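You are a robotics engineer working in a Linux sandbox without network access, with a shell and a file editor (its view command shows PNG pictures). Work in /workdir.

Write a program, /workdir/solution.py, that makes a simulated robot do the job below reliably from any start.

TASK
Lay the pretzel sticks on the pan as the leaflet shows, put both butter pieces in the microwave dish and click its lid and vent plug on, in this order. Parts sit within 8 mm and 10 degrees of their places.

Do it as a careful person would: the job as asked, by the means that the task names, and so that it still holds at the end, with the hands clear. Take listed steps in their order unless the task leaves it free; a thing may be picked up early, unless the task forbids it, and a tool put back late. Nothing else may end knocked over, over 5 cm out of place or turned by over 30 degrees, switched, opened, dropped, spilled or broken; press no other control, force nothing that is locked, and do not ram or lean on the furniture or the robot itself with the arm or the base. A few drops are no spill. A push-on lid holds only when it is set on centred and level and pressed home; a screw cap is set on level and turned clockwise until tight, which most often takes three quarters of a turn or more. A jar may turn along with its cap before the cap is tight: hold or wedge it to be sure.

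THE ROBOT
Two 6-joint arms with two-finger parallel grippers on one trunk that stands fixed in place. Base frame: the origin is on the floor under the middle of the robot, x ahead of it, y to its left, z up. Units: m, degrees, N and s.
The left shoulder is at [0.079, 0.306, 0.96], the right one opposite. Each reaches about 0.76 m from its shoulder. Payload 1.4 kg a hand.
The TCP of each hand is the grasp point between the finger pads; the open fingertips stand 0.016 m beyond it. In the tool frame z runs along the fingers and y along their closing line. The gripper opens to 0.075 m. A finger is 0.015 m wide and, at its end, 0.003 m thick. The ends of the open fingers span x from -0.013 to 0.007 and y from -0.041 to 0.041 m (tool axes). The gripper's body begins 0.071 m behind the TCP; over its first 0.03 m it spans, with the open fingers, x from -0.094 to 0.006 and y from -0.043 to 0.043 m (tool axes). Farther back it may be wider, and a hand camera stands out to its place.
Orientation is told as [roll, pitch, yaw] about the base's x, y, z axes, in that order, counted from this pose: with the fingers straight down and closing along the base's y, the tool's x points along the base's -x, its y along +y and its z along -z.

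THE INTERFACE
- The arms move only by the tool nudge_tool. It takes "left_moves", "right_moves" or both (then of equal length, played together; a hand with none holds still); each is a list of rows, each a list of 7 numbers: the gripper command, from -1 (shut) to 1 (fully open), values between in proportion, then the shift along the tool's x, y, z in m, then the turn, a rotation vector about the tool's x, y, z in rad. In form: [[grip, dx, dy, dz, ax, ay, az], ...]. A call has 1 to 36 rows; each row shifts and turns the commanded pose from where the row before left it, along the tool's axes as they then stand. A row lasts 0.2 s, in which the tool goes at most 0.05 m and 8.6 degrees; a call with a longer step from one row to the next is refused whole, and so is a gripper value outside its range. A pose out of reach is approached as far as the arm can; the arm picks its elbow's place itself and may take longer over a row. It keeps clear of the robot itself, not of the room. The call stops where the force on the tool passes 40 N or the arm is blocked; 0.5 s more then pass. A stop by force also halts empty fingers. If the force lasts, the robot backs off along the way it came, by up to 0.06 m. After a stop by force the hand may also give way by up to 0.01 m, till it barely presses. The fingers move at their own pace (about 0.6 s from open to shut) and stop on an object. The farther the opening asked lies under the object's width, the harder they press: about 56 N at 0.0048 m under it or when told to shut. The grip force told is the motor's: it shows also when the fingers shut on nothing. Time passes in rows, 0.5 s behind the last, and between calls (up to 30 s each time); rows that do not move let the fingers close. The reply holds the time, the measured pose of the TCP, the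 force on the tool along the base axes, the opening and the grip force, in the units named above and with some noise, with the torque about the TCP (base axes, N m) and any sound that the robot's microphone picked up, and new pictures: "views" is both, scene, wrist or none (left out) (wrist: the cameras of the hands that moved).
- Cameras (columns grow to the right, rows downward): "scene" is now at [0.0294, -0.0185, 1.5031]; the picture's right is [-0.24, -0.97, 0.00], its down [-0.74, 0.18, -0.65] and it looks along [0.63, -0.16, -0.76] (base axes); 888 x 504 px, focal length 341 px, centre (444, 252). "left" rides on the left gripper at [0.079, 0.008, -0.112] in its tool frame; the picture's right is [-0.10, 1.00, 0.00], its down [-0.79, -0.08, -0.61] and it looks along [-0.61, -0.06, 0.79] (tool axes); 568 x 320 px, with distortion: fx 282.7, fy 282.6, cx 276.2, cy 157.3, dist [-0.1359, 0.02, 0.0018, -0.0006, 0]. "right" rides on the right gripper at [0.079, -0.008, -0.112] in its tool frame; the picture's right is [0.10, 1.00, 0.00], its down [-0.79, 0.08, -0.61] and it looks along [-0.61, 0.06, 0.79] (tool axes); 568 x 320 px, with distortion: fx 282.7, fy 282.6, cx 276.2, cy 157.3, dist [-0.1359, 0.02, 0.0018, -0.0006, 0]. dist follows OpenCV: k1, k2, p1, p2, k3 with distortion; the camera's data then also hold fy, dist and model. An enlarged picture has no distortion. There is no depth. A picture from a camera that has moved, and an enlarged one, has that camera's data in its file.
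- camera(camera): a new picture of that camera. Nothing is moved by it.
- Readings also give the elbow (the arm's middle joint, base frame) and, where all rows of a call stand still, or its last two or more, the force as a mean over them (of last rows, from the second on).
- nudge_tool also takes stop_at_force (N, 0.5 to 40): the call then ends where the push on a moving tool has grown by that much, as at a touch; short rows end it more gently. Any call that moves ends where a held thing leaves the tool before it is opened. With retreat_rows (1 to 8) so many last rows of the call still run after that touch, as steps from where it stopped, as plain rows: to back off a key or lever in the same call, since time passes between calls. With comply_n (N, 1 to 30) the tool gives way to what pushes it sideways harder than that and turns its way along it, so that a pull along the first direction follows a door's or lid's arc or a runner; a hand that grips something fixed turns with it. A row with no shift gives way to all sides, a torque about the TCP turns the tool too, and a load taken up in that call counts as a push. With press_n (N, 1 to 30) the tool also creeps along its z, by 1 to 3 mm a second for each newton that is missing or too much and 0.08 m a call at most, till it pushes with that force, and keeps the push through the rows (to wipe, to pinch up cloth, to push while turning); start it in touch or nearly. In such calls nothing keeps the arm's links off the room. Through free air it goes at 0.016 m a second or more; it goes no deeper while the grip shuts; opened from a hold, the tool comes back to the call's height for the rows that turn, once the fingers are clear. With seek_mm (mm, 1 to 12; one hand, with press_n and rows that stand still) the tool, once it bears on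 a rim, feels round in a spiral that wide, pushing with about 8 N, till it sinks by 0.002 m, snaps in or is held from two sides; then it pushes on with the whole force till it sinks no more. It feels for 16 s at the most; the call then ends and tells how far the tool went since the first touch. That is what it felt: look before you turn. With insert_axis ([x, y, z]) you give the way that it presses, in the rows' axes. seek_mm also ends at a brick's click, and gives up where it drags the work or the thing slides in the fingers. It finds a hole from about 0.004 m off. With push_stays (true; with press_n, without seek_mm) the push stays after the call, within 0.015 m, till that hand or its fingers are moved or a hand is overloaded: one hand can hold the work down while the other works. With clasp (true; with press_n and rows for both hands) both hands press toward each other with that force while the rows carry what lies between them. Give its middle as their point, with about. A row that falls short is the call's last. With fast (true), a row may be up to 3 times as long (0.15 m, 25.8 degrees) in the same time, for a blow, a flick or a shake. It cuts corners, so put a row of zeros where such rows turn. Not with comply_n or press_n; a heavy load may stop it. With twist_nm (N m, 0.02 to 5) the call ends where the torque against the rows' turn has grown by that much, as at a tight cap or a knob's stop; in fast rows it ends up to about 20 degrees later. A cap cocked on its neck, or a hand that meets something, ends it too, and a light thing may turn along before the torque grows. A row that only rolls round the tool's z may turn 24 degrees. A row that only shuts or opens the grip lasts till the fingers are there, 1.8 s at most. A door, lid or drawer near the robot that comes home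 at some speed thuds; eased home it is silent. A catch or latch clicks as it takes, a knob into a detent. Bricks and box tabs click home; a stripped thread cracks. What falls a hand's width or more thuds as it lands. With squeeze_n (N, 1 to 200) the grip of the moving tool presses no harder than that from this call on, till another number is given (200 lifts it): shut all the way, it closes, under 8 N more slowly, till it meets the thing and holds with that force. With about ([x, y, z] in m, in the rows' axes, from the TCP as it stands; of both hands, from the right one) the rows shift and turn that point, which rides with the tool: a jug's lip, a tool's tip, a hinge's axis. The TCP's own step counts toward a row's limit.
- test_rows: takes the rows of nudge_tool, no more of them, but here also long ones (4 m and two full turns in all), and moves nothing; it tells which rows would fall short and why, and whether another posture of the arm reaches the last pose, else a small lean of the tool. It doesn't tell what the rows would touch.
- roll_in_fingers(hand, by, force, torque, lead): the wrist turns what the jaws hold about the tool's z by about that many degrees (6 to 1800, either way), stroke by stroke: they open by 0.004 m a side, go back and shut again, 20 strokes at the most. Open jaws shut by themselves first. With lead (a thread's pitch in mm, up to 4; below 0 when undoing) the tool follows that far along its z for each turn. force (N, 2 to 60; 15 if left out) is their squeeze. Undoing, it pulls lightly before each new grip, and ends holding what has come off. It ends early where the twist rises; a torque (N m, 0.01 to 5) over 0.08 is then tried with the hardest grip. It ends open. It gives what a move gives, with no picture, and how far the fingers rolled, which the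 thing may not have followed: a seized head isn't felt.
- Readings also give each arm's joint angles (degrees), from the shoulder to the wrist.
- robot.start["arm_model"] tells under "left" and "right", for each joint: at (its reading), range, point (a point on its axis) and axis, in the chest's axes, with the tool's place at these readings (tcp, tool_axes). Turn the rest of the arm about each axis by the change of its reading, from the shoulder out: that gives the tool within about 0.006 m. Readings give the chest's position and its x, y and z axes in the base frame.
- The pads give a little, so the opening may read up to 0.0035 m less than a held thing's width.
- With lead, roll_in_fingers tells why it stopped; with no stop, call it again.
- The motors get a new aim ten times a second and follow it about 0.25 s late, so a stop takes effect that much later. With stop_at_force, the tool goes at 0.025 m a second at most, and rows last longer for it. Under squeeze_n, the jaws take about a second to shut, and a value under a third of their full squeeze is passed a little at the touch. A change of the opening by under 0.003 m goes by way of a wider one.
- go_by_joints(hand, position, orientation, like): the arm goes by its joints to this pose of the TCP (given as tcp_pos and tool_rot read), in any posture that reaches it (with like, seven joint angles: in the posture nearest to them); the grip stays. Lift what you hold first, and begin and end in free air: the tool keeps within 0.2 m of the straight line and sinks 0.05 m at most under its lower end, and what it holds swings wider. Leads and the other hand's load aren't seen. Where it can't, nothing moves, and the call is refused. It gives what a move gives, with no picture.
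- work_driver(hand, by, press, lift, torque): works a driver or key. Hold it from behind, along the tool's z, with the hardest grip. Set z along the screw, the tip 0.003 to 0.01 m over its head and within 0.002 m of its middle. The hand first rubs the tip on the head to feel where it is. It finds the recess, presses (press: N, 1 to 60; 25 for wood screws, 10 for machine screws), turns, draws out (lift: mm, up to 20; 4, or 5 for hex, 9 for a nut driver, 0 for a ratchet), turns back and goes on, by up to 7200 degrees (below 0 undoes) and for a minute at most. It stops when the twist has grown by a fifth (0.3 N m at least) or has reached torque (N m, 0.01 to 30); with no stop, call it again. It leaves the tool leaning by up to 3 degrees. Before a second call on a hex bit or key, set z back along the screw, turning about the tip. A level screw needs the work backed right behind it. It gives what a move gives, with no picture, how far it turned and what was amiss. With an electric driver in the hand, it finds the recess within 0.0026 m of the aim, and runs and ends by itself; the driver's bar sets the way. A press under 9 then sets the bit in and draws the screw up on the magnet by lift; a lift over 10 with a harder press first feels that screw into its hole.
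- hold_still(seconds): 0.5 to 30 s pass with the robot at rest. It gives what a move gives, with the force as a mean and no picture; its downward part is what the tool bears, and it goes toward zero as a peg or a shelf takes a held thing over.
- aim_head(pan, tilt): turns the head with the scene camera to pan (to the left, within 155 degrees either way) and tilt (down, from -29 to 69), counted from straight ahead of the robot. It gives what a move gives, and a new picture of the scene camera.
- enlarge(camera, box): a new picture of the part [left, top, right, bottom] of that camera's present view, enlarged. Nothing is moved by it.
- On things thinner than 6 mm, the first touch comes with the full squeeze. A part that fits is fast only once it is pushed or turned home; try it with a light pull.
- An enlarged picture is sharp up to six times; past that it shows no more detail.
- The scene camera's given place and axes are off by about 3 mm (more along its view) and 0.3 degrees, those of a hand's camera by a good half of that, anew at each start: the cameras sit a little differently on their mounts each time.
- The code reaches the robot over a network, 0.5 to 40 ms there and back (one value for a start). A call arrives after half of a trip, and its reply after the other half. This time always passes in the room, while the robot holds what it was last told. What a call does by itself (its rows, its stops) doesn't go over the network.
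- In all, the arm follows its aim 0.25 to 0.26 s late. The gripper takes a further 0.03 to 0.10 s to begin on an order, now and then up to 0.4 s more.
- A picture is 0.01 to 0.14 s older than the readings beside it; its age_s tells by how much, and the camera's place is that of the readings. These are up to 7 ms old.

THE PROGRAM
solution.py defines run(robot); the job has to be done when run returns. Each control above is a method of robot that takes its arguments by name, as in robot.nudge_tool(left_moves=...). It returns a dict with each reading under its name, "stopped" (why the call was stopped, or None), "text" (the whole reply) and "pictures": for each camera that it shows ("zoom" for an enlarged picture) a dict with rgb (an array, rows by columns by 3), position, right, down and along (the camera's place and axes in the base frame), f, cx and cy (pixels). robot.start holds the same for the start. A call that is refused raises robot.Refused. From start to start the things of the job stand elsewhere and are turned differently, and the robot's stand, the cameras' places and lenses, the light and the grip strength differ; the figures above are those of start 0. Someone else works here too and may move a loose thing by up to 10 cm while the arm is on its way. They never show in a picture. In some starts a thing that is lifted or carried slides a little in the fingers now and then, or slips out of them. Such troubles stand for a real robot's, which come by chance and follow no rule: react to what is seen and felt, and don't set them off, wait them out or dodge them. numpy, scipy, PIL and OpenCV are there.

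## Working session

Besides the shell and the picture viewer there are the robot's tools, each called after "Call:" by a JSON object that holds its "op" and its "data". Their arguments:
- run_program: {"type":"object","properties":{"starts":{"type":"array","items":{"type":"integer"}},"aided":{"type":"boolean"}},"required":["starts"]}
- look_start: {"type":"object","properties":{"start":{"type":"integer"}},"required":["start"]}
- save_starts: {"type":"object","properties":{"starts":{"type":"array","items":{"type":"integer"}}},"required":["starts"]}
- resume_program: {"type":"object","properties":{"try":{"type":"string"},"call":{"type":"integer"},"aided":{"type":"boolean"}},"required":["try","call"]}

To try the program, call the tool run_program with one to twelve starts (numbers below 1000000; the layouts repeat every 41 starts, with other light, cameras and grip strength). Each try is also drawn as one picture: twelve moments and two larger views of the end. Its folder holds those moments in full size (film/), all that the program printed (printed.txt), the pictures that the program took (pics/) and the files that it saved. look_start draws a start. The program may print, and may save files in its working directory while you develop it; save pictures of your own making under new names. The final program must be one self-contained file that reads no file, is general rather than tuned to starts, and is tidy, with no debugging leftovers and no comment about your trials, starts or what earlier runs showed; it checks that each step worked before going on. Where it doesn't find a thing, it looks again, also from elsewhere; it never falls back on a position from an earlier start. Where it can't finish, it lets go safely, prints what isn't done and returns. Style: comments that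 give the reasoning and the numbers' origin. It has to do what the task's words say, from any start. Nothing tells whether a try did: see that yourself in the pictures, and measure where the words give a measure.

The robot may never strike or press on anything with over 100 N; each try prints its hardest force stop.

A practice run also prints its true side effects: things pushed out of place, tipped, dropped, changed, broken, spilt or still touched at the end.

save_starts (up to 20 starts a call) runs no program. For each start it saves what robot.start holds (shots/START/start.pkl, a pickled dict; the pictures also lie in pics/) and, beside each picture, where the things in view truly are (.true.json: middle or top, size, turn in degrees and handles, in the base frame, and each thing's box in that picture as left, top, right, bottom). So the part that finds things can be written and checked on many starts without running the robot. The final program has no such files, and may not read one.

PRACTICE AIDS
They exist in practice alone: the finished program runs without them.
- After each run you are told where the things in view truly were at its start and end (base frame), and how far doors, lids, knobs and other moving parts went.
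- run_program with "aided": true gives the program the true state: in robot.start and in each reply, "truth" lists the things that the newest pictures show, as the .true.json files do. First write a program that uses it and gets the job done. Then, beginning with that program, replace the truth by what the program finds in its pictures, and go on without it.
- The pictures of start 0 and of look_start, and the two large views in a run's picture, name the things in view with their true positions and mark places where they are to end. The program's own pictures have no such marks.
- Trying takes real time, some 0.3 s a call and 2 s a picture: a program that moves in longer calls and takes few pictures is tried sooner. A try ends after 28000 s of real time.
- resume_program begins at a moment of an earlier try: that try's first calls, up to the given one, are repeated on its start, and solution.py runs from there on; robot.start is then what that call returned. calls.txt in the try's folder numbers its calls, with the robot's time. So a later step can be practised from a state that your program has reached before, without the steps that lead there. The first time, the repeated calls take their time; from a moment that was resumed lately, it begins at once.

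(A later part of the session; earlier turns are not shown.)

```bash
cd /workdir && ls runs | tail -20 && wc -l src/*.py dev/*.py && cat dev/lg.sh && cat dev/hooks.py
```

```text
013_start45
013_start55
013_start66
013_start71
013_start73
014_start10
014_start11
014_start12
014_start2
014_start6
014_start7
014_start8
014_start9
015_start44
015_start45
015_start55
015_start66
015_start69
015_start71
015_start73
   136 src/10_geometry.py
   392 src/20_shapes.py
   331 src/30_estimate.py
   279 src/40_arm.py
   267 src/50_survey.py
   326 src/60_plan.py
   350 src/70_job.py
    20 dev/base0.py
    30 dev/c1.py
    46 dev/c2.py
    13 dev/c3.py
    22 dev/col.py
    31 dev/e1.py
    19 dev/e2.py
     5 dev/ed.py
    23 dev/f1.py
    18 dev/grips.py
   124 dev/hooks.py
    18 dev/k1.py
    54 dev/kin0.py
    35 dev/lib.py
    14 dev/mont.py
    23 dev/s2.py
    18 dev/summ.py
    14 dev/t1.py
    23 dev/t2.py
    35 dev/t3.py
    11 dev/t4.py
    16 dev/t5.py
    12 dev/t6.py
    16 dev/t7.py
    12 dev/t8.py
    25 dev/t9.py
    61 dev/vis0.py
     4 dev/which.py
    21 dev/x1.py
    17 dev/x_survey.py
  2861 total
#!/bin/bash
# lg.sh run from to [width] : log lines between call numbers
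python3 - "$@" <<'P'
import sys,re
run,a,b=sys.argv[1],int(sys.argv[2]),int(sys.argv[3]); w=int(sys.argv[4]) if len(sys.argv)>4 else 190; n=0
for l in open(f'/workdir/runs/{run}/log.txt'):
    m=re.match(r'\s*(?:[lr]|look|grip|TAKE|LEAVE|SHOVE|SURVEY|!!) (\d+)',l)
    if m: n=int(m.group(1))
    if a<=n<=b:
        l=re.sub(r' +',' ',l.strip()).replace('[ ','[').replace(' ]',']'); l=re.sub(r'(?<![\d])0\.(?=\d)','.',l); print(l[:w])
P
# ---- dev hooks ----
import pickle, time, traceback
np.set_printoptions(precision=1, suppress=True, linewidth=220)
LOG = open('log.txt', 'w'); REC = []; VIEWS = []; T0 = time.time()
def note(*a): print(*a, file=LOG, flush=True)
def mmdeg(t): return np.round(t / spread(1, 1), 1)
def ps(p): return '(%.3f %.3f %.3f y%.0f t%.0f)' % (*p[:3, 3], yaw_of(p) / DEG, tilt_of(p) / DEG)
def ts(p): return '(%.3f %.3f %.3f p%.0f y%.0f r%.0f)' % (*p[:3, 3], *tool_angles(p) / DEG)
class Spy:
    def __init__(s, r): s.r = r; s.start = r.start; s.Refused = r.Refused; s.n = 0
    def __getattr__(s, name):
        def call(**k):
            rep = getattr(s.r, name)(**k); s.n += 1
            REC.append((s.n, name, k, {a: b for a, b in rep.items() if a != 'pictures'}))
            extra = [l for l in rep['text'].split('\n') if l and not l.startswith(('clock', 'left', 'right', 'chest', 'head'))]
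            if name == 'nudge_tool' and (extra or rep['stopped']): note('   !!', s.n, rep['stopped'], extra)
            return rep
        return call
def overlay(view, things, scale):
    im = cv2.resize(np.clip(view.rgb, 0, 255).astype(np.uint8)[:, :, ::-1], None, fx=scale, fy=scale, interpolation=cv2.INTER_CUBIC)
    view.refresh()
    for t in things:
        e = t.edges(apply(inv(t.place), view.eye))
        for u, v in (view.project(apply(t.place, e[:, :3])) + .5) * scale - .5:
            if abs(u) < 5000 and abs(v) < 5000: cv2.circle(im, (int(round(u)), int(round(v))), 1 if scale > 1 else 0, (0, 0, 255) if t in getattr(view, 'ok', things) else (255, 255, 0), -1)
    return im
def wrap(cls, name):
    def deco(f):
        old = getattr(cls, name)
        setattr(cls, name, lambda *a, **k: f(old, *a, **k))
    return deco
LAST = {}
@wrap(Fit, '__init__')
def _(old, s, *a, **k): old(s, *a, **k); LAST['fit'] = s
@wrap(World, 'loosen')
def _(old, s, *a, **k): old(s, *a, **k); LAST['loose'] = '~'
@wrap(World, 'observe')
def _(old, s, view, thing, *a, **k):
    LAST['loose'] = ''; ok = old(s, view, thing, *a, **k); f = LAST['fit']
    view.ok = getattr(view, 'ok', []) + [thing] * bool(ok)
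    if f.seen >= 20:
        LAST.setdefault('obs', []).append('%s%s%s %d/%.2f/%.1f' % ('' if ok else 'x', LAST['loose'], ''.join(c for c in type(thing).__name__ if c.isupper()) if sum(c.isupper() for c in type(thing).__name__) > 1 else type(thing).__name__, f.seen, f.quality, norm(f.twist[:3]) * 1e3))
    return ok
@wrap(Job, 'look')
def _(old, s, arm, *need, **k):
    LAST['obs'] = []; p0 = arm.pose.copy(); LAST['views'] = []
    try: return old(s, arm, *need, **k)
    finally:
        note('   look', s.robot.n, 'd', mmdeg(twist_to(arm.pose, p0)), '|', ', '.join(LAST['obs']), '| held %s' % mmdeg(twist_to(arm.held.pose, LAST.get('held0', arm.held.pose))) if arm.held else '')
        for n, v in LAST['views']:
            cv2.imwrite('v%03d.jpg' % n, overlay(v, s.world.things, 1.6 if v.rgb.shape[1] < 600 else 1.01), [cv2.IMWRITE_JPEG_QUALITY, 85])
            VIEWS.append(dict(n=n, arm=arm.name, eye=v.pose, tool=arm.pose, gap=arm.gap, cast=arm.cast, things=[(type(t).__name__, t.place, t.holder is not None) for t in s.world.things]))
for nm in ('look', 'look_closely'):
    @wrap(Arm, nm)
    def _(old, s, *a, **k):
        v = old(s, *a, **k); LAST.setdefault('views', []).append((s.robot.n, v)); return v
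@wrap(Arm, 'follow')
def _(old, s, poses, *a, **k):
    try: return old(s, poses, *a, **k)
    finally: note('  ', s.name[0], s.robot.n, 'n%d' % len(poses), ts(poses[-1]), 'miss', mmdeg(twist_to(s.pose, poses[-1])), 'F', s.force, 'gap %.1f' % (s.gap * 1e3), k or '')
@wrap(Arm, 'grip')
def _(old, s, *a, **k):
    try: return old(s, *a, **k)
    finally: note('   grip', s.robot.n, a, k, 'gap %.1f' % (s.gap * 1e3), REC[-1][3].get(s.name + '_gripper_force'))
@wrap(Job, 'take')
def _(old, s, p):
    note('TAKE', s.robot.n, p.part.name, ps(p.part.place), p.arm.name, 'cost %.1f' % p.cost, 'grasp', ts(p.grasp), 'to', p.anchor and p.anchor.name, ps(p.spot), 't=%.0f' % (time.time() - T0))
    r = old(s, p); LAST['held0'] = p.part.pose.copy(); return r
@wrap(Job, 'shove')
def _(old, s, p):
    note('SHOVE', s.robot.n, p.part.name, ps(p.part.place), p.arm.name, 'cost %.1f' % p.cost, ts(p.part.place @ p.grasp), 'by', p.shift * 1e3); return old(s, p)
@wrap(Job, 'leave')
def _(old, s, p):
    note('LEAVE', s.robot.n, p.part.name, p.anchor and p.anchor.name, ps(p.spot), 'pivot %.0f' % (p.part.pivot * 1e3)); old(s, p)
    note('   left at', mmdeg(twist_to(p.part.place, p.anchor.place @ p.spot if p.anchor else p.spot))[:3])
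@wrap(Planner, 'landing')
def _(old, s, *a, **k):
    b = old(s, *a, **k)
    if b and s.steady: note('   berth c%.1f lean %.0f lift %.1f swing %.0f' % (b.cost, tilt_of(b.turn) / DEG, b.lift * 1e3, twist_to(inv(b.grasp), s.part.pose)[4] / DEG))
    return b
@wrap(Job, 'calibrate')
def _(old, s, arm):
    old(s, arm); e = arm.errors
    note('CAL', arm.name, 'off', e[OFFSET] / DEG, 'play', e[PLAY] / DEG * 10, 'sag', e[SAG] / DEG, 'base', mmdeg(e[BASE]), 'mount', mmdeg(e[MOUNT]), 'cast', arm.cast * 100, 'head', mmdeg(s.head.error))
@wrap(Setback, '__init__')
def _(old, s, *a): old(s, *a); note('SETBACK', *a)
@wrap(Chart, '__init__')
def _(old, s, *a): old(s, *a); LAST['chart'] = s
@wrap(Chart, 'find')
def _(old, s, *a):
    r = old(s, *a)
    for score, t in r: t.score = [score]
    return r
@wrap(World, 'reconsider')
def _(old, s, view, part, *a):
    p = part.pose; old(s, view, part, *a)
    if part.pose is not p: note('SOUND', part.name, ps(p), '->', ps(part.pose))
_survey = survey
def survey(world, head):
    before = list(world.things); _survey(world, head)
    note('SURVEY', head.robot.n, len(world.things), '; '.join('%s %s s%.2f' % (t.name, ps(t.pose), getattr(t, 'score', [0])[0]) for t in world.things if t not in before))
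    cv2.imwrite('s%03d.jpg' % head.robot.n, np.hstack([overlay(v, world.things, 1) for v in LAST['chart'].views if v.__dict__.pop('ok', 1) is not None]))
def truth_report(robot):
    """aided only: true offsets of the parts from their places"""
    T = {}
    for n, name, k, rep in REC[::-1]:
        if name == 'enlarge' and k['camera'] == 'scene' and 'truth' in rep:
            for t in rep['truth']: T[t['name'], tuple(t['centre'])] = t
        elif T: break
    T = list(T.values()); out = []
    P = lambda t: flat(*t['centre'], t['yaw'] * DEG)
    for anchor, names in (('fluted pan', ('pretzel',)), ('microwave dish', ('butter stick', 'lid', 'vent plug'))):
        for a in [t for t in T if t['name'] == anchor]:
            for t in T:
                if any(n in t['name'] for n in names):
                    L = inv(P(a)) @ P(t)
                    out.append('%s[%.0f %.0f %.0f y%.0f t%d]' % (t['name'][:2], *L[:3, 3] * 1e3, (yaw_of(L) / DEG + 45) % 90 - 45, t['tilt']))
    if out: note('TRUTH', *out)
def run(robot):
    robot = Spy(robot)
    try: Job(robot).do()
    except Exception: note(traceback.format_exc()); print('CRASH')
    truth_report(robot); note('END calls', robot.n, 't=%.0f' % (time.time() - T0), 'cpu %.0f' % time.process_time())
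    pickle.dump((REC, VIEWS), open('rec.pkl', 'wb'))
```

```bash
cd /workdir && cat src/70_job.py
```

```text
# ---------------------------------------------------------------------------------------------
# The job
# ---------------------------------------------------------------------------------------------

HOVER = 0.026                       # this far over a grip, the fingertips clear every part's top
IN_PLACE = (0.0065, 7 * DEG)        # the task's 8 mm and 10 degrees, less the error of measuring
PATIENCE = 12                       # rounds without a step gained, after which the job is given up

# One of `parts` has to go to `spot`, a pose on `anchor`.
Step = collections.namedtuple("Step", "kind parts anchor spot")


def sits(part, anchor, spot):
    return not part.holder and np.all(np.less(part.off(anchor.place @ spot), IN_PLACE))


def clicks_on(part, anchor):
    return anchor is not None and isinstance(part, (Lid, Plug))


class Job:
    def __init__(self, robot):
        self.robot, self.world = robot, World()
        self.head = Head(robot, self.world)
        self.arms = [Arm(robot, self.world, name) for name in ("left", "right")]
        self.uncalibrated = list(self.arms)
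        self.rounds = collections.Counter()     # how many were spent on each step
        self.attempt = None                     # the tool's pose for the grip, shove or landing under way

    # Looking and travelling

    def travel(self, arm, goal):
        arm.follow(arm.route(Planner(self.world, arm.held).way(arm, goal), 0.03 if arm.held else 0.045))

    def park(self, arm):
        if norm(twist_to(arm.park, arm.pose)[:3]) > 0.04:
            self.travel(arm, arm.park)

    def look(self, arm, *needed, doubtful=None):
        """Learn from all that the hand's camera shows; the needed things must be among it."""
        world, view, doubtful = self.world, arm.look(), doubtful or arm.held
        near = [thing for thing in world.things if norm(thing.centre - view.eye) < 0.5 and thing is not doubtful]
        shown = [thing for thing in sorted(near, key=lambda thing: thing.roughness[1]) if world.observe(view, thing)]
        if doubtful:
            world.reconsider(view, doubtful, self.head)
            shown += [doubtful] * world.observe(view, doubtful)
        for thing in needed:
            if thing not in shown:
                world.lose(thing)
                raise Setback(f"the {thing.name} is not where it was expected")
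        return view

    def search(self, kind):
        """Look for a thing that the head doesn't find with the hands' cameras, all along the table."""
        for arm, stations in zip(self.arms, ((0.15, 0.4), (0.9, 0.65))):
            for station in stations * (not arm.held):
                pose = tool_pose((*(self.world.corner + (0.05, -station)), TABLE + 0.16), -10 * DEG)
                while arm.spare_reach(pose) < 0.005 and norm(pose[:2, 3] - arm.seat[:2, 3]) > 0.3:
                    pose[:2, 3] -= 0.02 * unit(pose[:2, 3] - arm.seat[:2, 3])
                self.travel(arm, pose)
                if spot_missing(self.world, self.look(arm), kind):
                    return
        self.world.lost = [thing for thing in self.world.lost if not isinstance(thing, kind)]   # doubted finds count again
        raise Setback(f"no {kind.name} is to be seen")

    def calibrate(self, arm):
        """Learn the arm's errors by looking at the pan from postures that differ in every joint."""
        world, pan = self.world, self.world.one(Pan)
        planner, towards = Planner(world), pan.centre - arm.seat[:3, 3]
        azimuth = math.atan2(towards[1], towards[0])
        fingers = Fingers(np.eye(4))
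        fingers.holder = arm
        world.enter(fingers, spread(0.2, 0.1))
        for number, (pitch, yaw, roll, height) in enumerate(((12, 0, 0, 0.13), (15, 40, 12, 0.11), (28, 5, -15, 0.08),
                                                             (12, -40, -8, 0.15), (-10, -10, 12, 0.11))):
            pose = tool_pose((0, 0, TABLE + height), pitch * DEG, azimuth / 2 + yaw * DEG, roll * DEG)
            pose[:2, 3] = (pan.centre + 0.07 * pose[:3, 0])[:2]
            for _ in range(15):     # draw back towards the shoulder until it is easy to reach
                if arm.spare_reach(pose) > 0.01 and planner.clearance(arm, pose) > 0.025:
                    break
                pose[:2, 3] -= 0.02 * unit(towards[:2])
            else:
                continue
            self.travel(arm, pose)
            if number == 0:
                view = arm.look()
                pixels = view.project(apply(pan.pose, sole(0.14, 0.08, 0.01)))[None]
                chroma = tones(view.sample(view.rgb, pixels)[view.sample(view.free, pixels) > 0.5])[:, 1:]
                arm.cast = np.quantile(chroma, 0.35, axis=0)
            world.observe(self.look(arm), fingers)
        world.forget(fingers)
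        self.uncalibrated.remove(arm)
        self.park(arm)

    # Taking and leaving

    def close_in(self, arm, part, goal):
        """From the viewpoint down to the goal, which is a function of the estimates."""
        arm.move(backed(goal(), HOVER), 0.02)
        self.look(arm, part)
        arm.settle(backed(goal(), HOVER - 0.003), 0.0015, 3)
        arm.move(goal(), 0.008)
        arm.settle(goal(), 0.0015, 2)
        if arm.miss(goal()) > 0.004:
            raise Setback(f"the fingers didn't get down beside the {part.name}")

    def take(self, plan):
        """Pick the part up, unless from near it turns out to be in its place already."""
        world, arm, part = self.world, plan.arm, plan.part
        planned = Planner(world, part).berth(arm, part.place, plan.grasp, True)
        self.attempt, arm.opening = planned.at(part.place), FULL_GAP
        self.travel(arm, Planner(world).viewpoint(arm, self.attempt))
        self.look(arm, part, doubtful=part)
        if plan.anchor and not clicks_on(part, plan.anchor) and sits(part, plan.anchor, plan.spot):
            return
        berth = Planner(world, part, steady=True).berth(arm, part.place, plan.grasp, True)
        if not berth or berth.cost > planned.cost + 5:
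            self.attempt = None
            raise Setback(f"from near, the grip planned for the {part.name} looks poor")
        arm.opening = berth.opening
        self.close_in(arm, part, lambda: berth.at(part.place))
        arm.grip(part.pinch, squeeze_n=part.squeeze)
        if not arm.presses or arm.gap > 1.15 * part.width:
            arm.grip(berth.opening)
            arm.move(backed(arm.pose, HOVER))
            world.lose(part)
            raise Setback(f"the fingers missed the {part.name}")
        # The pads square and centre the part; along them it stays where it was.
        ideal = inv(plan.grasp)
        off = twist_to(inv(arm.pose) @ part.place @ berth.turn, ideal)
        part.pose, part.holder, arm.held = twisted(ideal, off * (1, 0, 1, 0, 1, 0)), arm, part
        world.enter(part, spread((1, 0.5, 0.7), 1))
        arm.snaps = 0
        arm.move(backed(arm.pose, HOVER))
        self.look(arm)              # if it has swung in the fingers, the way must allow for that

    def shove(self, plan):
        arm, part = plan.arm, plan.part
        self.attempt, arm.opening = part.place @ plan.grasp, FULL_GAP
        over = frame((part.centre - self.attempt[:3, 3]) * (0.7, 0.7, 0)) @ self.attempt
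        before = part.place
        self.travel(arm, Planner(self.world).viewpoint(arm, over if arm.spare_reach(over) > 0.003 else self.attempt))
        self.look(arm, part, doubtful=part)
        if part.off(before)[0] > 0.006:
            self.attempt = None
            raise Setback(f"from near, the {part.name} lies otherwise than planned for")
        arm.opening = plan.opening
        self.close_in(arm, part, lambda: part.place @ plan.grasp)
        # In short legs, so as to stop before the push grows if the part jams.
        start, legs = part.place @ plan.grasp, math.ceil(norm(plan.shift) / 0.012)
        for leg in range(1, legs + 1):
            goal = frame(plan.shift * leg / legs) @ start
            arm.move(goal, 0.006)
            if arm.miss(goal) > 0.007:
                break
        part.pose = frame((arm.pose - start)[:3, 3] * (1, 1, 0) - 0.005 * unit(plan.shift)) @ part.pose
        self.world.enter(part, spread((5, 5, 1), (2, 2, 6)))
        self.world.mishaps.append(start)        # if it has to be shoved again, then in another way
        back = frame(-0.005 * unit(plan.shift)) @ arm.pose
        arm.follow(arm.route([arm.pose, back, backed(back, 0.045)], 0.012))
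        self.look(arm, part)

    def let_go(self, arm):
        part = arm.held
        part.pose, part.holder, arm.held = part.place, None, None
        self.world.enter(part, spread(3, 3))
        arm.grip(part.width + 0.005)

    def press_home(self, arm, goal):
        """Set the held part on and bear down, harder and harder, until it snaps."""
        arm.move(goal, 0.005)
        for push in (5, 12, 20, 27, 33, 39, 45):
            # If it stays 3 mm high, it sits on an edge, and more force would only shoot the dish away.
            if arm.snaps or arm.force[2] > 32 or (push > 12 and arm.pose[2, 3] > goal[2, 3] + 0.003):
                break
            arm.follow([goal], push=push)
        arm.follow([goal])
        if not arm.snaps:
            arm.move(raised(goal, HOVER))
            raise Setback(f"the {arm.held.name} didn't click home")

    def leave(self, plan):
        """Carry the held part to its spot, set it down or click it on, and check that it is there."""
        world, arm, part = self.world, plan.arm, plan.part
        clicks, anchors = clicks_on(part, plan.anchor), [plan.anchor] * bool(plan.anchor)

        def place():
            return plan.anchor.place @ plan.spot if plan.anchor else plan.spot

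        def descent(steady=True):
            """The tool's poses from the part's first touch on, and the part's pose in the hand at the end.

            A part that has swung is set on its lower end and laid down round that.
            """
            berth = Planner(world, part, steady).landing(place(), clicks)
            if not berth:
                raise Setback(f"there is no room for the fingers at the {part.name}'s place")
            goal, level = berth.at(place()), inv(berth.grasp)
            angle = twist_to(level, part.pose)[4]
            end = min(((s * part.face[0], 0, -part.foot) for s in (-1, 1)), key=lambda end: apply(goal @ part.pose, end)[2])
            return [goal @ frame(apply(level, end) - apply(part.swung(share * angle), end))
                    for share in np.linspace(1, 0, 1 + round(abs(angle) / (4 * DEG)))[::-1]], level

        def over(height):
            return raised(poses[-1], poses[0][2, 3] - poses[-1][2, 3] + height)

        poses, _ = descent(steady=False)
        self.attempt = poses[-1]
        self.travel(arm, Planner(world, part).viewpoint(arm, over(0), part.hang - over(0)[2, 3] + poses[-1][2, 3]))
        self.look(arm, *anchors)
        poses, _ = descent()
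        above = over(min(0.06, arm.pose[2, 3] - poses[0][2, 3]))
        if arm.spare_reach(above):
            arm.settle(above, 0.004, 2)
        arm.move(over(0.016))
        self.look(arm, *anchors)
        poses, level = descent()
        arm.settle(over(0.013), 0.001, 4)
        if clicks:
            self.press_home(arm, poses[-1])
        else:
            arm.follow(arm.route([arm.pose] + poses, 0.005))
            arm.settle(poses[-1], 0.0012, 2)
            if arm.miss(poses[-1]) > 0.005:
                raise Setback(f"something is in the way of the {part.name}")
        part.pose = level
        self.let_go(arm)
        part.pose[2, 3] = place()[2, 3]
        arm.move(backed(arm.pose, 0.04))
        self.look(arm, *[part] * (not clicks))
        if clicks and sits(part, plan.anchor, plan.spot):
            world.fasten(part)

    def clear_view(self):
        """Get the arms out of the head's view.  A held part stays low over a free spot, in case it slips."""
        for arm in self.arms:
            if not arm.held:
                self.park(arm)
                continue
            planner = Planner(self.world, arm.held)
            plan = planner.aside(self.arms, arm.held.centre)
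            if plan:
                self.travel(arm, planner.viewpoint(arm, planner.landing(plan.spot, False).at(plan.spot), arm.held.hang))

    # The steps

    def next_step(self):
        """The first step that is not done, or None."""
        world = self.world
        for kind, base in ((SaltedStick, Pan), (RyeStick, Pan), (WholeButter, Dish), (HalfButter, Dish),
                           (Lid, Dish), (Plug, ClosedDish)):
            if kind not in world.kinds:
                continue
            if not world.all(base):
                return Step(base, [], None, None)
            anchor, parts = world.one(base), world.all(kind)
            # From the right, so that sticks from the board aren't carried over those already laid.
            spots = sorted(kind.spots, key=lambda spot: (anchor.pose @ spot)[1, 3])
            placed = [part for part in parts if not clicks_on(part, anchor) and any(sits(part, anchor, spot) for spot in spots)]
            for spot in spots:
                if not any(sits(part, anchor, spot) for part in placed):
                    return Step(kind, [part for part in parts if part not in placed], anchor, spot)
        return None

    def plan(self, step):
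        """The next transfer or shove towards that step, or None."""
        world, place = self.world, step.anchor.place @ step.spot
        room = moved_balls(place, part_balls(step.kind))
        blockers = [part for part in world.all(Part) if not part.holder
                    and min((box.distance(room[:, :3]) - room[:, 3]).min() for box in part.boxes()) < -0.003]
        for arm in self.arms:
            if arm.held:
                planner = Planner(world, arm.held)
                berth = arm.held in step.parts and not blockers and planner.landing(place, clicks_on(arm.held, step.anchor))
                if berth and berth.cost < RISKY:
                    return Plan(0, arm.held, arm, berth.grasp, step.anchor, step.spot)
                return planner.aside(self.arms, place[:3, 3])
        if len(blockers) > 1 or (blockers and blockers[0] not in step.parts):
            planner = Planner(world, max(blockers, key=lambda part: part.centre[2]))
            return planner.aside(self.arms, place[:3, 3]) or planner.shove(self.arms)
        planners = [Planner(world, part) for part in blockers or step.parts]
        plan = cheapest(planner.direct(self.arms, planner.part.place, step.anchor, step.spot) for planner in planners)
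        for planner in planners:
            if not plan or plan.cost > RISKY:
                plan = cheapest([plan, planner.relay(self.arms, step.anchor, step.spot)])
        if plan and plan.cost < RISKY:
            return plan
        return cheapest(planner.shove(self.arms) for planner in planners if not plan or planner.part is plan.part) or plan

    def advance(self):
        """Do one thing towards the first step that is not done.  Tells whether there was one."""
        if self.uncalibrated:
            survey(self.world, self.head)
        while self.uncalibrated and self.world.all(Pan):
            self.calibrate(self.uncalibrated[0])
        self.clear_view()
        survey(self.world, self.head)
        step = self.next_step()
        if not step:
            return False
        self.rounds[step.kind, str(step.spot)] += 1
        if not step.parts:
            self.search(step.kind)
            return True
        plan = self.plan(step)
        if not plan:
            raise Setback(f"no way is found to put a {step.kind.name} in its place")
        if isinstance(plan, Shove):
            self.shove(plan)
        elif not plan.part.holder:
            self.take(plan)
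        if plan.part.holder:
            self.leave(plan)
        return True

    def wind_up(self):
        """Put down what the hands still hold, and take them away."""
        for arm in self.arms:
            plan = arm.held and Planner(self.world, arm.held).aside(self.arms, arm.held.centre)
            if plan:
                self.leave(plan)
            elif arm.held:
                self.let_go(arm)
            self.park(arm)

    def do(self):
        for arm in self.arms:
            arm.move(arm.park, 0.045)
        self.head.aim(0, 58)
        for _ in range(5 * PATIENCE):
            try:
                self.attempt = None
                if max(self.rounds.values(), default=0) >= PATIENCE or not self.advance():
                    break
            except (Setback, self.robot.Refused) as setback:
                print("Setback:", setback)
                if self.attempt is not None:
                    self.world.mishaps.append(self.attempt)
        for _ in range(3):
            try:
                self.wind_up()
                break
            except (Setback, self.robot.Refused) as setback:
                print("Setback:", setback)
        step = self.next_step()
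        print(f"Not done: the {step.kind.name}, and all that comes after it." if step else "All done.")


def run(robot):
    Job(robot).do()
```

```bash
cd /workdir && cat src/40_arm.py
```

```text
# ---------------------------------------------------------------------------------------------
# The arms
# ---------------------------------------------------------------------------------------------

FINGERS_DOWN = np.diag([-1.0, 1.0, -1.0])
FULL_GAP = 0.075

# robot.start["arm_model"], turned to the posture SQUARE (upper arm upright, forearm level,
# fingers down) and told from the first joint's axis at shoulder height.
SQUARE = np.array([0, 0, 90, 90, 90, 0]) * DEG
PIVOTS = np.array([(0, 0, 0), (0.02, 0, 0), (0.02, 0, 0.264), (0.265, 0, 0.324), (0.265, 0, 0.25), (0.265, 0, 0.25)])
SQUARE_TOOL = frame((0.221, 0, 0.0837), FINGERS_DOWN)
WRIST = apply(inv(SQUARE_TOOL), PIVOTS[4])              # where the last two axes meet, tool frame
UPPER_ARM, FOREARM, WRIST_DROP = norm(np.diff(PIVOTS[1:5], axis=0), axis=1)
ELBOW_STRAIGHT = math.atan2(0.06, 0.245)                # the forearm is cranked
JOINT_RANGE = np.array([(-148, 173), (-88, 118), (2, 175), (-88, 88), (2, 178), (-118, 118)]) * DEG

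STIFFNESS = np.array([80, 80, 80, 10, 10, 10])          # N m per rad that a joint trails its command
FRICTION_LAG = np.array([0.18, 0.72, 0.3, 0.2, 0.22, 0.27]) * DEG   # how far it trails in free air

# The errors of an arm that are estimated, and their spread before anything is seen: 2 to 6
# degrees in all, mostly in the wrist.
OFFSET, PLAY, SAG, LOCAL, BASE, MOUNT = (slice(6 * k, 6 * k + 6) for k in range(6))
LOCAL_SPREAD = np.array([0.08, 0.1, 0.1, 0.15, 0.15, 0.15]) * DEG
ARM_SPREAD = np.r_[np.array([0.5, 1.0, 1.2, 2.5, 2.0, 2.0]) * DEG,      # the joints' zeros
                   np.array([0.05, 0.03, 0.03, 0.05, 0.06, 0.06]) * DEG,    # play, taken up by moving
                   np.array([0, 0.3, 0.3, 0.15, 0.1, 0]) * DEG,         # give under the hand's weight
                   LOCAL_SPREAD,                                        # the rest, valid near one posture
                   spread(8, 0.7),                                      # the arm's seat on the trunk
                   spread(1.8, 0.18)]                                   # the camera's seat on the hand
USUAL_PLAY = np.array([-0.13, -0.02, 0, -0.03, -0.07, 0]) * DEG


def tool_pose(position, pitch=0.0, yaw=0.0, roll=0.0):
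    """A pose of the tool; with pitch above zero the fingers point away from the camera's side."""
    return frame(position, turn((0, 0, yaw)) @ turn((0, -pitch, 0)) @ turn((roll, 0, 0)) @ FINGERS_DOWN)


def tool_angles(pose):
    """(pitch, yaw, roll) as tool_pose takes them."""
    m = pose[:3, :3] @ FINGERS_DOWN
    return np.array([math.asin(np.clip(m[2, 0], -1, 1)), math.atan2(m[1, 0], m[0, 0]), math.atan2(m[2, 1], m[2, 2])])


def between(start, goal, share):
    """A pose on the way.  Blending the angles keeps the yaw from swinging through the wrist's stop."""
    a, b = tool_angles(start), tool_angles(goal)
    return tool_pose(start[:3, 3] + share * (goal[:3, 3] - start[:3, 3]), *(a + share * (b - a)))


class Arm:
    """One arm with its camera.  `pose` is the tool's estimated true pose; all goals are true poses."""
    roughness = (0.15, 0.15, 0.05)

    def __init__(self, robot, world, name):
        self.robot, self.world, self.name = robot, world, name
        side = self.side = 1 if name == "left" else -1
        self.seat = frame((0.06, 0.3 * side, robot.start["chest position"][2]))
        self.axes = np.array([(0, 0, -side), (0, 1, 0), (0, 1, 0), (0, 1, 0), (side, 0, 0), (0, 0, side)], float)
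        self.errors, self.cast = np.zeros(len(ARM_SPREAD)), np.zeros(2)
        self.errors[PLAY] = USUAL_PLAY
        world.enter(self, ARM_SPREAD)
        self.play = np.zeros(6)                 # -1 to 1: which way each joint has last moved
        self.lag = np.array([-FRICTION_LAG, FRICTION_LAG])      # going down, going up; adapts
        self.joints, self.held, self.opening, self.snaps = None, None, FULL_GAP, 0
        self.read(robot.start)
        self.command = self.reading
        self.mount = inv(self.reading) @ given_pose(robot.start["pictures"][name])
        # Beside the table's front, where the arm hides nothing of it from the head.
        self.park = tool_pose((0.2, 0.5 * side, 0.98), 10 * DEG, 25 * DEG * side)

    # Kinematics

    def chain(self, joints, seat):
        """Points on the joints' axes, the axes, and the tool's pose."""
        pose, points, axes = seat, [], []
        for pivot, axis, angle in zip(PIVOTS, self.axes, joints - SQUARE):
            points.append(apply(pose, pivot))
            axes.append(pose[:3, :3] @ axis)
            rotation = turn(axis * angle)
            pose = pose @ frame(pivot - rotation @ pivot, rotation)
        return np.array(points), np.array(axes), pose @ SQUARE_TOOL

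    @staticmethod
    def jacobian(points, axes, tool):
        return np.vstack([np.cross(axes, tool[:3, 3] - points).T, axes.T])

    def posture(self, pose):
        """The true joint angles for a pose, elbow up, or None if it is out of reach."""
        local = self.unseat @ pose
        x, y, z = apply(local, WRIST)
        azimuth = math.atan2(y, x)
        m = turn((0, 0, -azimuth)) @ local[:3, :3] @ FINGERS_DOWN
        nod, swing, spin = math.atan2(m[0, 2], m[2, 2]), math.asin(-m[1, 2]), math.atan2(m[1, 0], m[1, 1])
        out = math.hypot(x, y) + WRIST_DROP * math.sin(nod) - PIVOTS[1, 0]
        high = z + WRIST_DROP * math.cos(nod)
        cosine = (out ** 2 + high ** 2 - UPPER_ARM ** 2 - FOREARM ** 2) / (2 * UPPER_ARM * FOREARM)
        if abs(cosine) > math.cos(5 * DEG):
            return None
        bend = math.acos(cosine)
        shoulder = math.atan2(out, high) - math.atan2(FOREARM * math.sin(bend), UPPER_ARM + FOREARM * cosine)
        elbow = bend + ELBOW_STRAIGHT
        return np.array([-self.side * azimuth, shoulder, elbow, nod - shoulder - elbow + math.pi,
                         math.pi / 2 + self.side * swing, self.side * spin])

    def solve(self, pose, margin=1.5 * DEG):
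        """The joint readings at which the tool truly has this pose, or None."""
        posture = self.posture(pose)
        if posture is None:
            return None
        joints = posture - self.bias
        inside = np.all((joints > JOINT_RANGE[:, 0] + margin) & (joints < JOINT_RANGE[:, 1] - margin))
        return joints if inside else None

    def spare_reach(self, pose):
        """How much farther the arm could stretch at this pose; 0 if a joint would be near its stop."""
        joints = self.solve(pose, 4 * DEG)
        if joints is None:
            return 0.0
        return (UPPER_ARM + FOREARM) * (1 - math.cos((joints[2] + self.bias[2] - ELBOW_STRAIGHT) / 2))

    # The estimate of the true pose

    def read(self, reply):
        """Take in a reply.  Joint angles come in steps of 0.1 degree; the finer TCP refines them."""
        roll, pitch, yaw = np.array(reply[self.name + "_tool_rot"]) * DEG
        self.reading = tool_pose(reply[self.name + "_tcp_pos"], -pitch, yaw, roll)
        self.gap = reply[self.name + "_finger_gap"]
        # The fingers are never told to shut all the way, so they press only on a thing.
        self.presses = reply[self.name + "_gripper_force"] > 1
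        self.force = np.array(reply[self.name + "_contact_force"])
        joints = np.delete(reply[self.name + "_joint angles"], 2) * DEG     # the third is a dummy
        points, axes, tool = self.chain(joints, self.seat)
        deviations = spread(0.15, 0.06)
        slope = self.jacobian(points, axes, tool) / deviations[:, None]
        joints += np.linalg.solve(slope.T @ slope + np.eye(6) / (0.04 * DEG) ** 2,
                                  slope.T @ (twist_to(self.reading, tool) / deviations))
        if self.joints is not None:
            keep = math.exp(-norm(joints - self.joints) / (25 * DEG))
            self.errors[LOCAL] *= keep
            self.world.fade(self.world.slots[self][LOCAL], keep, LOCAL_SPREAD)
        self.joints = joints
        self.correct(0)

    def correct(self, change):
        errors = self.errors = self.errors + change
        seat = twisted(self.seat, errors[BASE])
        points, axes, tool = self.chain(self.joints + errors[OFFSET], seat)
        # The hand's weight bends the long links in step with its lever, and tips the light wrist
        # joints to one end of their play.
        arms = np.cross(axes, apply(tool, (-0.035, 0, -0.135)) - points) @ -UP
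        self.load = np.r_[arms[:3] / 0.5, np.tanh(arms[3:] / 0.004)]
        self.bias = errors[OFFSET] + errors[PLAY] * self.play + errors[SAG] * self.load + errors[LOCAL]
        points, axes, self.pose = self.chain(self.joints + self.bias, seat)
        self.slope, self.unseat = self.jacobian(points, axes, self.pose), inv(seat)

    def effect_on_tool(self, point):
        """How the errors move a point that rides with the tool."""
        slope = lever(point - self.pose[:3, 3]) @ self.slope
        return np.hstack([slope, slope * self.play, slope * self.load, slope,
                          lever(point - self.seat[:3, 3]), np.zeros((6, 6))])

    def effect_on_view(self, view, point):
        effect = self.effect_on_tool(point)
        effect[:, MOUNT] = lever(point - view.eye) @ axes_of(self.pose)
        return effect

    # The camera

    def eye(self, given):
        return self.pose @ twisted(self.mount, self.errors[MOUNT])

    def blinds(self):
        """Corners of the convex pieces of the gripper that stand in the camera's view."""
        pieces = [[(x, y, -0.056) for x in (-0.09, -0.03, 0.012) for y in (-0.06, 0, 0.06)]]
        for s, k in itertools.product((-1, 1), range(len(FINGER) - 1)):
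            pieces.append([(x, s * (self.gap / 2 + y), z) for z, slant, thickness in FINGER[k:k + 2]
                           for x in (slant, FINGER_BACK) for y in (0, thickness)])
        pieces.append([(0.012, y, z) for y in (-0.07, 0, 0.07) for z in (-0.06, -0.1)])
        return [apply(self.pose, piece) for piece in pieces]

    def look(self):
        return View(self.robot.camera(camera=self.name)["pictures"][self.name], self)

    def look_closely(self, wide, point, half_width):
        """An enlarged view round a point, `half_width` pixels of the wide view to each side."""
        size = np.array(wide.rgb.shape[1::-1])
        half = size * half_width / size[0]
        middle = np.clip(wide.project(point), half, size - half)
        box = [int(value) for value in (*middle - half, *middle + half)]
        return View(self.robot.enlarge(camera=self.name, box=box)["pictures"]["zoom"], self)

    # Moving

    def send(self, commands, **options):
        """Play commanded poses (as the motors read them), one a row."""
        grip, rows, last = 2 * self.opening / FULL_GAP - 1, [], self.command
        for command in commands:
            twist = twist_to(inv(last) @ command, np.eye(4))
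            parts = max(1, math.ceil(max(norm(twist[:3]) / 0.049, norm(twist[3:]) / (8.5 * DEG))))
            for part in range(parts):
                shift = turn(-twist[3:] * part / parts) @ twist[:3] / parts
                rows.append([float(value) for value in (grip, *shift, *twist[3:] / parts)])
            last = command
        for first in range(0, len(rows), 36):
            reply = self.robot.nudge_tool(**{self.name + "_moves": rows[first:first + 36]}, **options)
            self.read(reply)
            self.snaps += reply["text"].count("snap")
            if reply["stopped"] or "out of reach" in reply["text"]:
                self.command = self.reading         # the robot has reset its command, too
                if self.held and "left the tool" in reply["text"]:
                    lost, self.held = self.held, None
                    self.world.lose(lost)
                    raise Setback(f"the {lost.name} slipped out of the fingers")
                raise Setback(f"the {self.name} arm {reply['stopped'] or 'fell short'}")
        self.command = last

    def follow(self, poses, push=0.0, still=0.06 * DEG, **options):
        """Go through true poses, a row each, bearing down with a force that grows to `push`.

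        Friction makes each joint trail its command by a nearly constant angle, so the command
        leads by that much in the way that the joint is going.  The lead is learnt as we go.
        """
        commands, last, before = [], self.joints, self.joints
        lift = self.slope[2] / STIFFNESS            # the lead that makes the tool pull up with 1 N
        weight = self.held.weight if self.held else 0
        way, run = np.zeros(6), np.zeros(6)
        for number, pose in enumerate(poses, 1):
            joints = self.solve(pose)
            if joints is None and number == len(poses):
                raise Setback(f"the {self.name} arm can't reach that far")
            if joints is None:
                continue
            step = joints - last
            run = np.where(step * run < -1e-9, step, run + step)    # travel since the last reversal
            way = np.where(np.abs(run) > still, np.sign(run), 0)
            lead = np.where(way > 0, self.lag[1], np.where(way < 0, self.lag[0], self.lag.mean(0)))
            aim = joints + lead + lift * (weight - push * number / len(poses))
            commands.append(self.chain(aim, self.seat)[2])
            last = joints
        self.send(commands + commands[-1:], **options)
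        short = last - self.joints
        if not push:
            for row, sign in enumerate((-1, 1)):
                learnt = self.lag[row] + 0.5 * short * (way == sign)
                self.lag[row] = np.clip(learnt, sign * FRICTION_LAG - 0.7 * DEG, sign * FRICTION_LAG + 0.7 * DEG)
        moved = np.where(np.abs(run) > 0.6 * DEG, run, self.joints - before)
        self.play = np.clip(self.play + moved / (0.15 * DEG), -1, 1)
        self.correct(0)

    @staticmethod
    def route(corners, step):
        """Straight legs through these poses, at most `step` a row (turns count at 0.3 m of lever), easing in and out."""
        lengths = [max(norm(b[:3, 3] - a[:3, 3]), 0.3 * norm(tool_angles(b) - tool_angles(a)), 1e-9)
                   for a, b in zip(corners, corners[1:])]
        shares = np.linspace(0, 1, 1 + math.ceil(1.35 * sum(lengths) / step))[1:]
        eased = (0.3 * shares + 0.7 * shares ** 2 * (3 - 2 * shares)) * sum(lengths)
        legs = np.minimum(np.interp(eased, np.cumsum([0] + lengths), range(len(corners))), len(lengths) - 1e-9)
        return [between(corners[int(leg)], corners[int(leg) + 1], leg % 1) for leg in legs]

    def move(self, goal, step=0.012, **options):
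        self.follow(self.route([self.pose, goal], step), **options)

    def miss(self, goal):
        """How far the tool is off: sideways, or half as much as in height, or 1 mm a degree."""
        off = twist_to(goal, self.pose)
        return max(norm(off[:2]), abs(off[2]) / 1.5, norm(off[3:]) / DEG * MM)

    def settle(self, goal, tolerance, tries=6):
        """The joints stick and slip in steps worth about 1 mm, so aim again until it is near enough."""
        for _ in range(tries):
            if self.miss(goal) < tolerance:
                break
            self.move(goal, 0.006)
        return self.miss(goal) < tolerance

    def grip(self, opening, **options):
        self.opening = opening
        self.send([self.command] * 2, **options)
```

```bash
cd /workdir && grep -A14 Traceback runs/015_start45/log.txt | cut -c1-200; for s in 44 55 69 73; do echo == $s; grep -n -B3 -A3 'left the tool' runs/015_start$s/log.txt | sed 's/  */ /g' | cut -c1-210 | head -32; done
```

```text
Traceback (most recent call last):
  File "solution.py", line 2216, in run
    try: Job(robot).do()
         ~~~~~~~~~~~~~^^
  File "solution.py", line 2076, in do
    if max(self.rounds.values(), default=0) >= PATIENCE or not self.advance():
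                                                               ~~~~~~~~~~~~^^
  File "solution.py", line 2040, in advance
    survey(self.world, self.head)
    ~~~~~~^^^^^^^^^^^^^^^^^^^^^^^
  File "solution.py", line 2195, in survey
    before = list(world.things); _survey(world, head)
                                 ~~~~~~~^^^^^^^^^^^^^
  File "solution.py", line 1390, in survey
    found += merge(known, chart.find(kind, count, supports_among(found, world), world.lost), head.wide)[:count]
== 44
116- l 107 n3 (0.410 0.246 0.788 p10 y-0 r0) miss [ 0.6 -0.2 0.9 0. 0.1 0. ] F [-2. -0.3 -2.5] gap 21.8 
117- look 108 d [ 0.5 -0.5 -0.1 -0.1 -0.1 -0. ] | Pan 38/0.76/1.1, DB 80/0.95/3.8, RS 49/0.48/1.2, RS 52/0.35/1.1, SS 31/0.63/0.8 | held [-3.4 0.1 -0.1 -0. -5.6 -0.1]
118-LEAVE 108 salted stick pan (0.123 0.000 0.015 y90 t0) pivot 0
119: !! 109 stopped in row 8 (left hand): the held thing left the tool; the commanded pose is now the measured one ['stopped in row 8 (left hand): the held thing left the tool; the commanded pose is now the mea
120-SETBACK the salted stick slipped out of the fingers
121- l 109 n13 (0.402 0.021 0.801 p10 y4 r-0) miss [ 4. 133.3 21.5 0.1 0.4 -3.2] F [ 1.3 -1. 0.5] gap 23.1 
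122- l 110 n13 (0.200 0.500 0.980 p10 y25 r0) miss [-1. 1.5 -2.7 -0.2 -0. -0.2] F [-0.7 -1.8 -1.6] gap 20.1 
--
147- look 134 d [ 0.1 0.1 0.1 0. -0. 0. ] | DB 40/0.81/0.3, SS 56/0.71/0.4, RS 30/0.42/1.2, RS 21/0.49/0.6 
148- l 135 n2 (0.492 0.267 0.783 p25 y0 r-0) miss [ 1.1 -0.7 1.4 -0.1 -0.5 0.1] F [0.4 1.5 1.7] gap 44.9 
149- l 136 n5 (0.492 0.267 0.760 p25 y0 r-0) miss [ 0.2 -0.4 0.4 -0. -0.4 0. ] F [-0.6 -0.2 1.8] gap 44.9 
150: !! 137 stopped in row 2 (left hand): the held thing left the tool; the commanded pose is now the measured one ['stopped in row 2 (left hand): the held thing left the tool; the commanded pose is now the mea
151:SETBACK the left arm stopped in row 2 (left hand): the held thing left the tool; the commanded pose is now the measured one
152- grip 137 (0.0204,) {'squeeze_n': 7.9} gap 23.5 0.2
153- l 138 n14 (0.200 0.500 0.980 p10 y25 r0) miss [ 3.2 -0.1 -4.1 -0.7 0.7 -0.8] F [-0.4 -1.7 -1.1] gap 21.1 
154-SURVEY 140 15 
== 55
69- l 66 n2 (0.457 0.486 0.783 p20 y1 r-0) miss [ 0.3 1. 1.1 0.2 0.1 -0. ] F [-0.2 -0.5 1.3] gap 45.1 
70- l 67 n5 (0.457 0.486 0.760 p20 y1 r-0) miss [-0.2 -0.6 -0.9 -0.3 0.2 -0.2] F [-0.4 -1.2 1.3] gap 45.1 
71- grip 68 (0.0204,) {'squeeze_n': 7.9} gap 22.4 14.1
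72: !! 69 stopped in row 4 (left hand): the held thing left the tool; the commanded pose is now the measured one ['stopped in row 4 (left hand): the held thing left the tool; the commanded pose is now the measu
73-SETBACK the salted stick slipped out of the fingers
74- l 69 n3 (0.457 0.486 0.785 p20 y1 r-0) miss [ 4.6 3. 2.1 0.3 -0.6 0. ] F [3.6 1.4 0. ] gap 19.5 
75- l 70 n10 (0.200 0.500 0.980 p10 y25 r0) miss [ 1.1 -0.7 -1.4 0.1 0.1 -0.2] F [ 0.1 -1.4 -1.9] gap 19.5 
--
271- l 245 n4 (0.359 0.152 0.747 p15 y-0 r-0) miss [-2.3 1. 1.3 0. 0.3 0. ] F [-0.9 0.6 1.7] gap 45.1 
272- l 246 n1 (0.359 0.152 0.747 p15 y-0 r-0) miss [-1.3 0.7 0.6 0. 0.2 0. ] F [-1.6 1.2 0.9] gap 45.1 
273- l 247 n1 (0.359 0.152 0.747 p15 y-0 r-0) miss [-0.5 -0. -0.9 0. 0.2 -0. ] F [-0.6 0.9 0.3] gap 45.1 
274: !! 248 stopped in row 2 (left hand): the held thing left the tool; the commanded pose is now the measured one ['stopped in row 2 (left hand): the held thing left the tool; the commanded pose is now the mea
275:SETBACK the left arm stopped in row 2 (left hand): the held thing left the tool; the commanded pose is now the measured one
276- grip 248 (0.0204,) {'squeeze_n': 7.9} gap 22.4 11.3
277- l 249 n16 (0.200 0.500 0.980 p10 y25 r0) miss [-2.9 -0.5 -0.5 -0. 0.3 -0.1] F [ 0.8 0.1 -2.5] gap 21.1 
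278-SURVEY 251 15 salted stick (0.474 0.108 0.741 y2 t0) s0.35
== 69
90- l 84 n2 (0.376 0.361 0.769 p15 y72 r-0) miss [ 2.4 -0.2 1.5 0. -0.3 -0.1] F [ 0.1 -0.5 0.9] gap 45.1 
91- l 85 n1 (0.376 0.361 0.769 p15 y72 r-0) miss [ 0.8 -0.6 0.7 -0. -0.1 -0. ] F [-1.6 -0.2 2.2] gap 45.1 
92- l 86 n4 (0.376 0.361 0.746 p15 y72 r-0) miss [ 1.1 0.5 1.3 -0. -0. 0.1] F [-0.9 -0.8 1.9] gap 45.1 
93: !! 87 stopped in row 2 (left hand): the held thing left the tool; the commanded pose is now the measured one ['stopped in row 2 (left hand): the held thing left the tool; the commanded pose is now the measu
94:SETBACK the left arm stopped in row 2 (left hand): the held thing left the tool; the commanded pose is now the measured one
95- grip 87 (0.0204,) {'squeeze_n': 7.9} gap 23.5 0.0
96: !! 88 stopped in row 3 (left hand): the held thing left the tool; the commanded pose is now the measured one ['stopped in row 3 (left hand): the held thing left the tool; the commanded pose is now the measu
97:SETBACK the left arm stopped in row 3 (left hand): the held thing left the tool; the commanded pose is now the measured one
98- l 88 n11 (0.200 0.500 0.980 p10 y25 r0) miss [ 176.2 -138.9 -224.7 3.8 -3. 46.7] F [ 0.7 -1.1 1.3] gap 23.8 
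99- !! 89 None ['heard: thud, thud']
100- l 89 n10 (0.200 0.500 0.980 p10 y25 r0) miss [-2.3 0.8 -1.9 -0.1 0.6 0.1] F [-0.9 -3.3 -3. ] gap 20.5 
== 73
208- l 185 n1 (0.485 0.456 0.784 p16 y15 r-0) miss [ 3.2 1.3 2.1 0.2 -0.6 0.2] F [-2.9 -0.2 1.6] gap 44.5 
209- l 186 n1 (0.485 0.456 0.784 p16 y15 r-0) miss [ 0.7 0.7 1.9 0.1 -0. 0.1] F [ 3. 0.9 -1. ] gap 44.5 
210- l 187 n5 (0.485 0.456 0.761 p16 y15 r-0) miss [ 0.6 0.4 2.1 0. -0.1 0.1] F [0.6 0.2 0.6] gap 44.5 
211: !! 188 stopped in row 2 (left hand): the held thing left the tool; the commanded pose is now the measured one ['stopped in row 2 (left hand): the held thing left the tool; the commanded pose is now the mea
212:SETBACK the left arm stopped in row 2 (left hand): the held thing left the tool; the commanded pose is now the measured one
213- grip 188 (0.0204,) {'squeeze_n': 7.9} gap 20.8 4.1
214: !! 189 stopped in row 12 (left hand): the held thing left the tool; the commanded pose is now the measured one ['heard: thud', 'stopped in row 12 (left hand): the held thing left the tool; the commanded po
215:SETBACK the left arm stopped in row 12 (left hand): the held thing left the tool; the commanded pose is now the measured one
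216- l 189 n12 (0.200 0.500 0.980 p10 y25 r0) miss [ 36.5 -0.2 -18. 0.9 -1.3 -0.7] F [ 1. -0.3 0.5] gap 20.5 
217- l 190 n2 (0.200 0.500 0.980 p10 y25 r0) miss [ 1.8 -2.2 -0.8 -0.1 0.1 -0.3] F [ 1.3 -0.3 -1.1] gap 20.5 
218-SURVEY 192 15 
```

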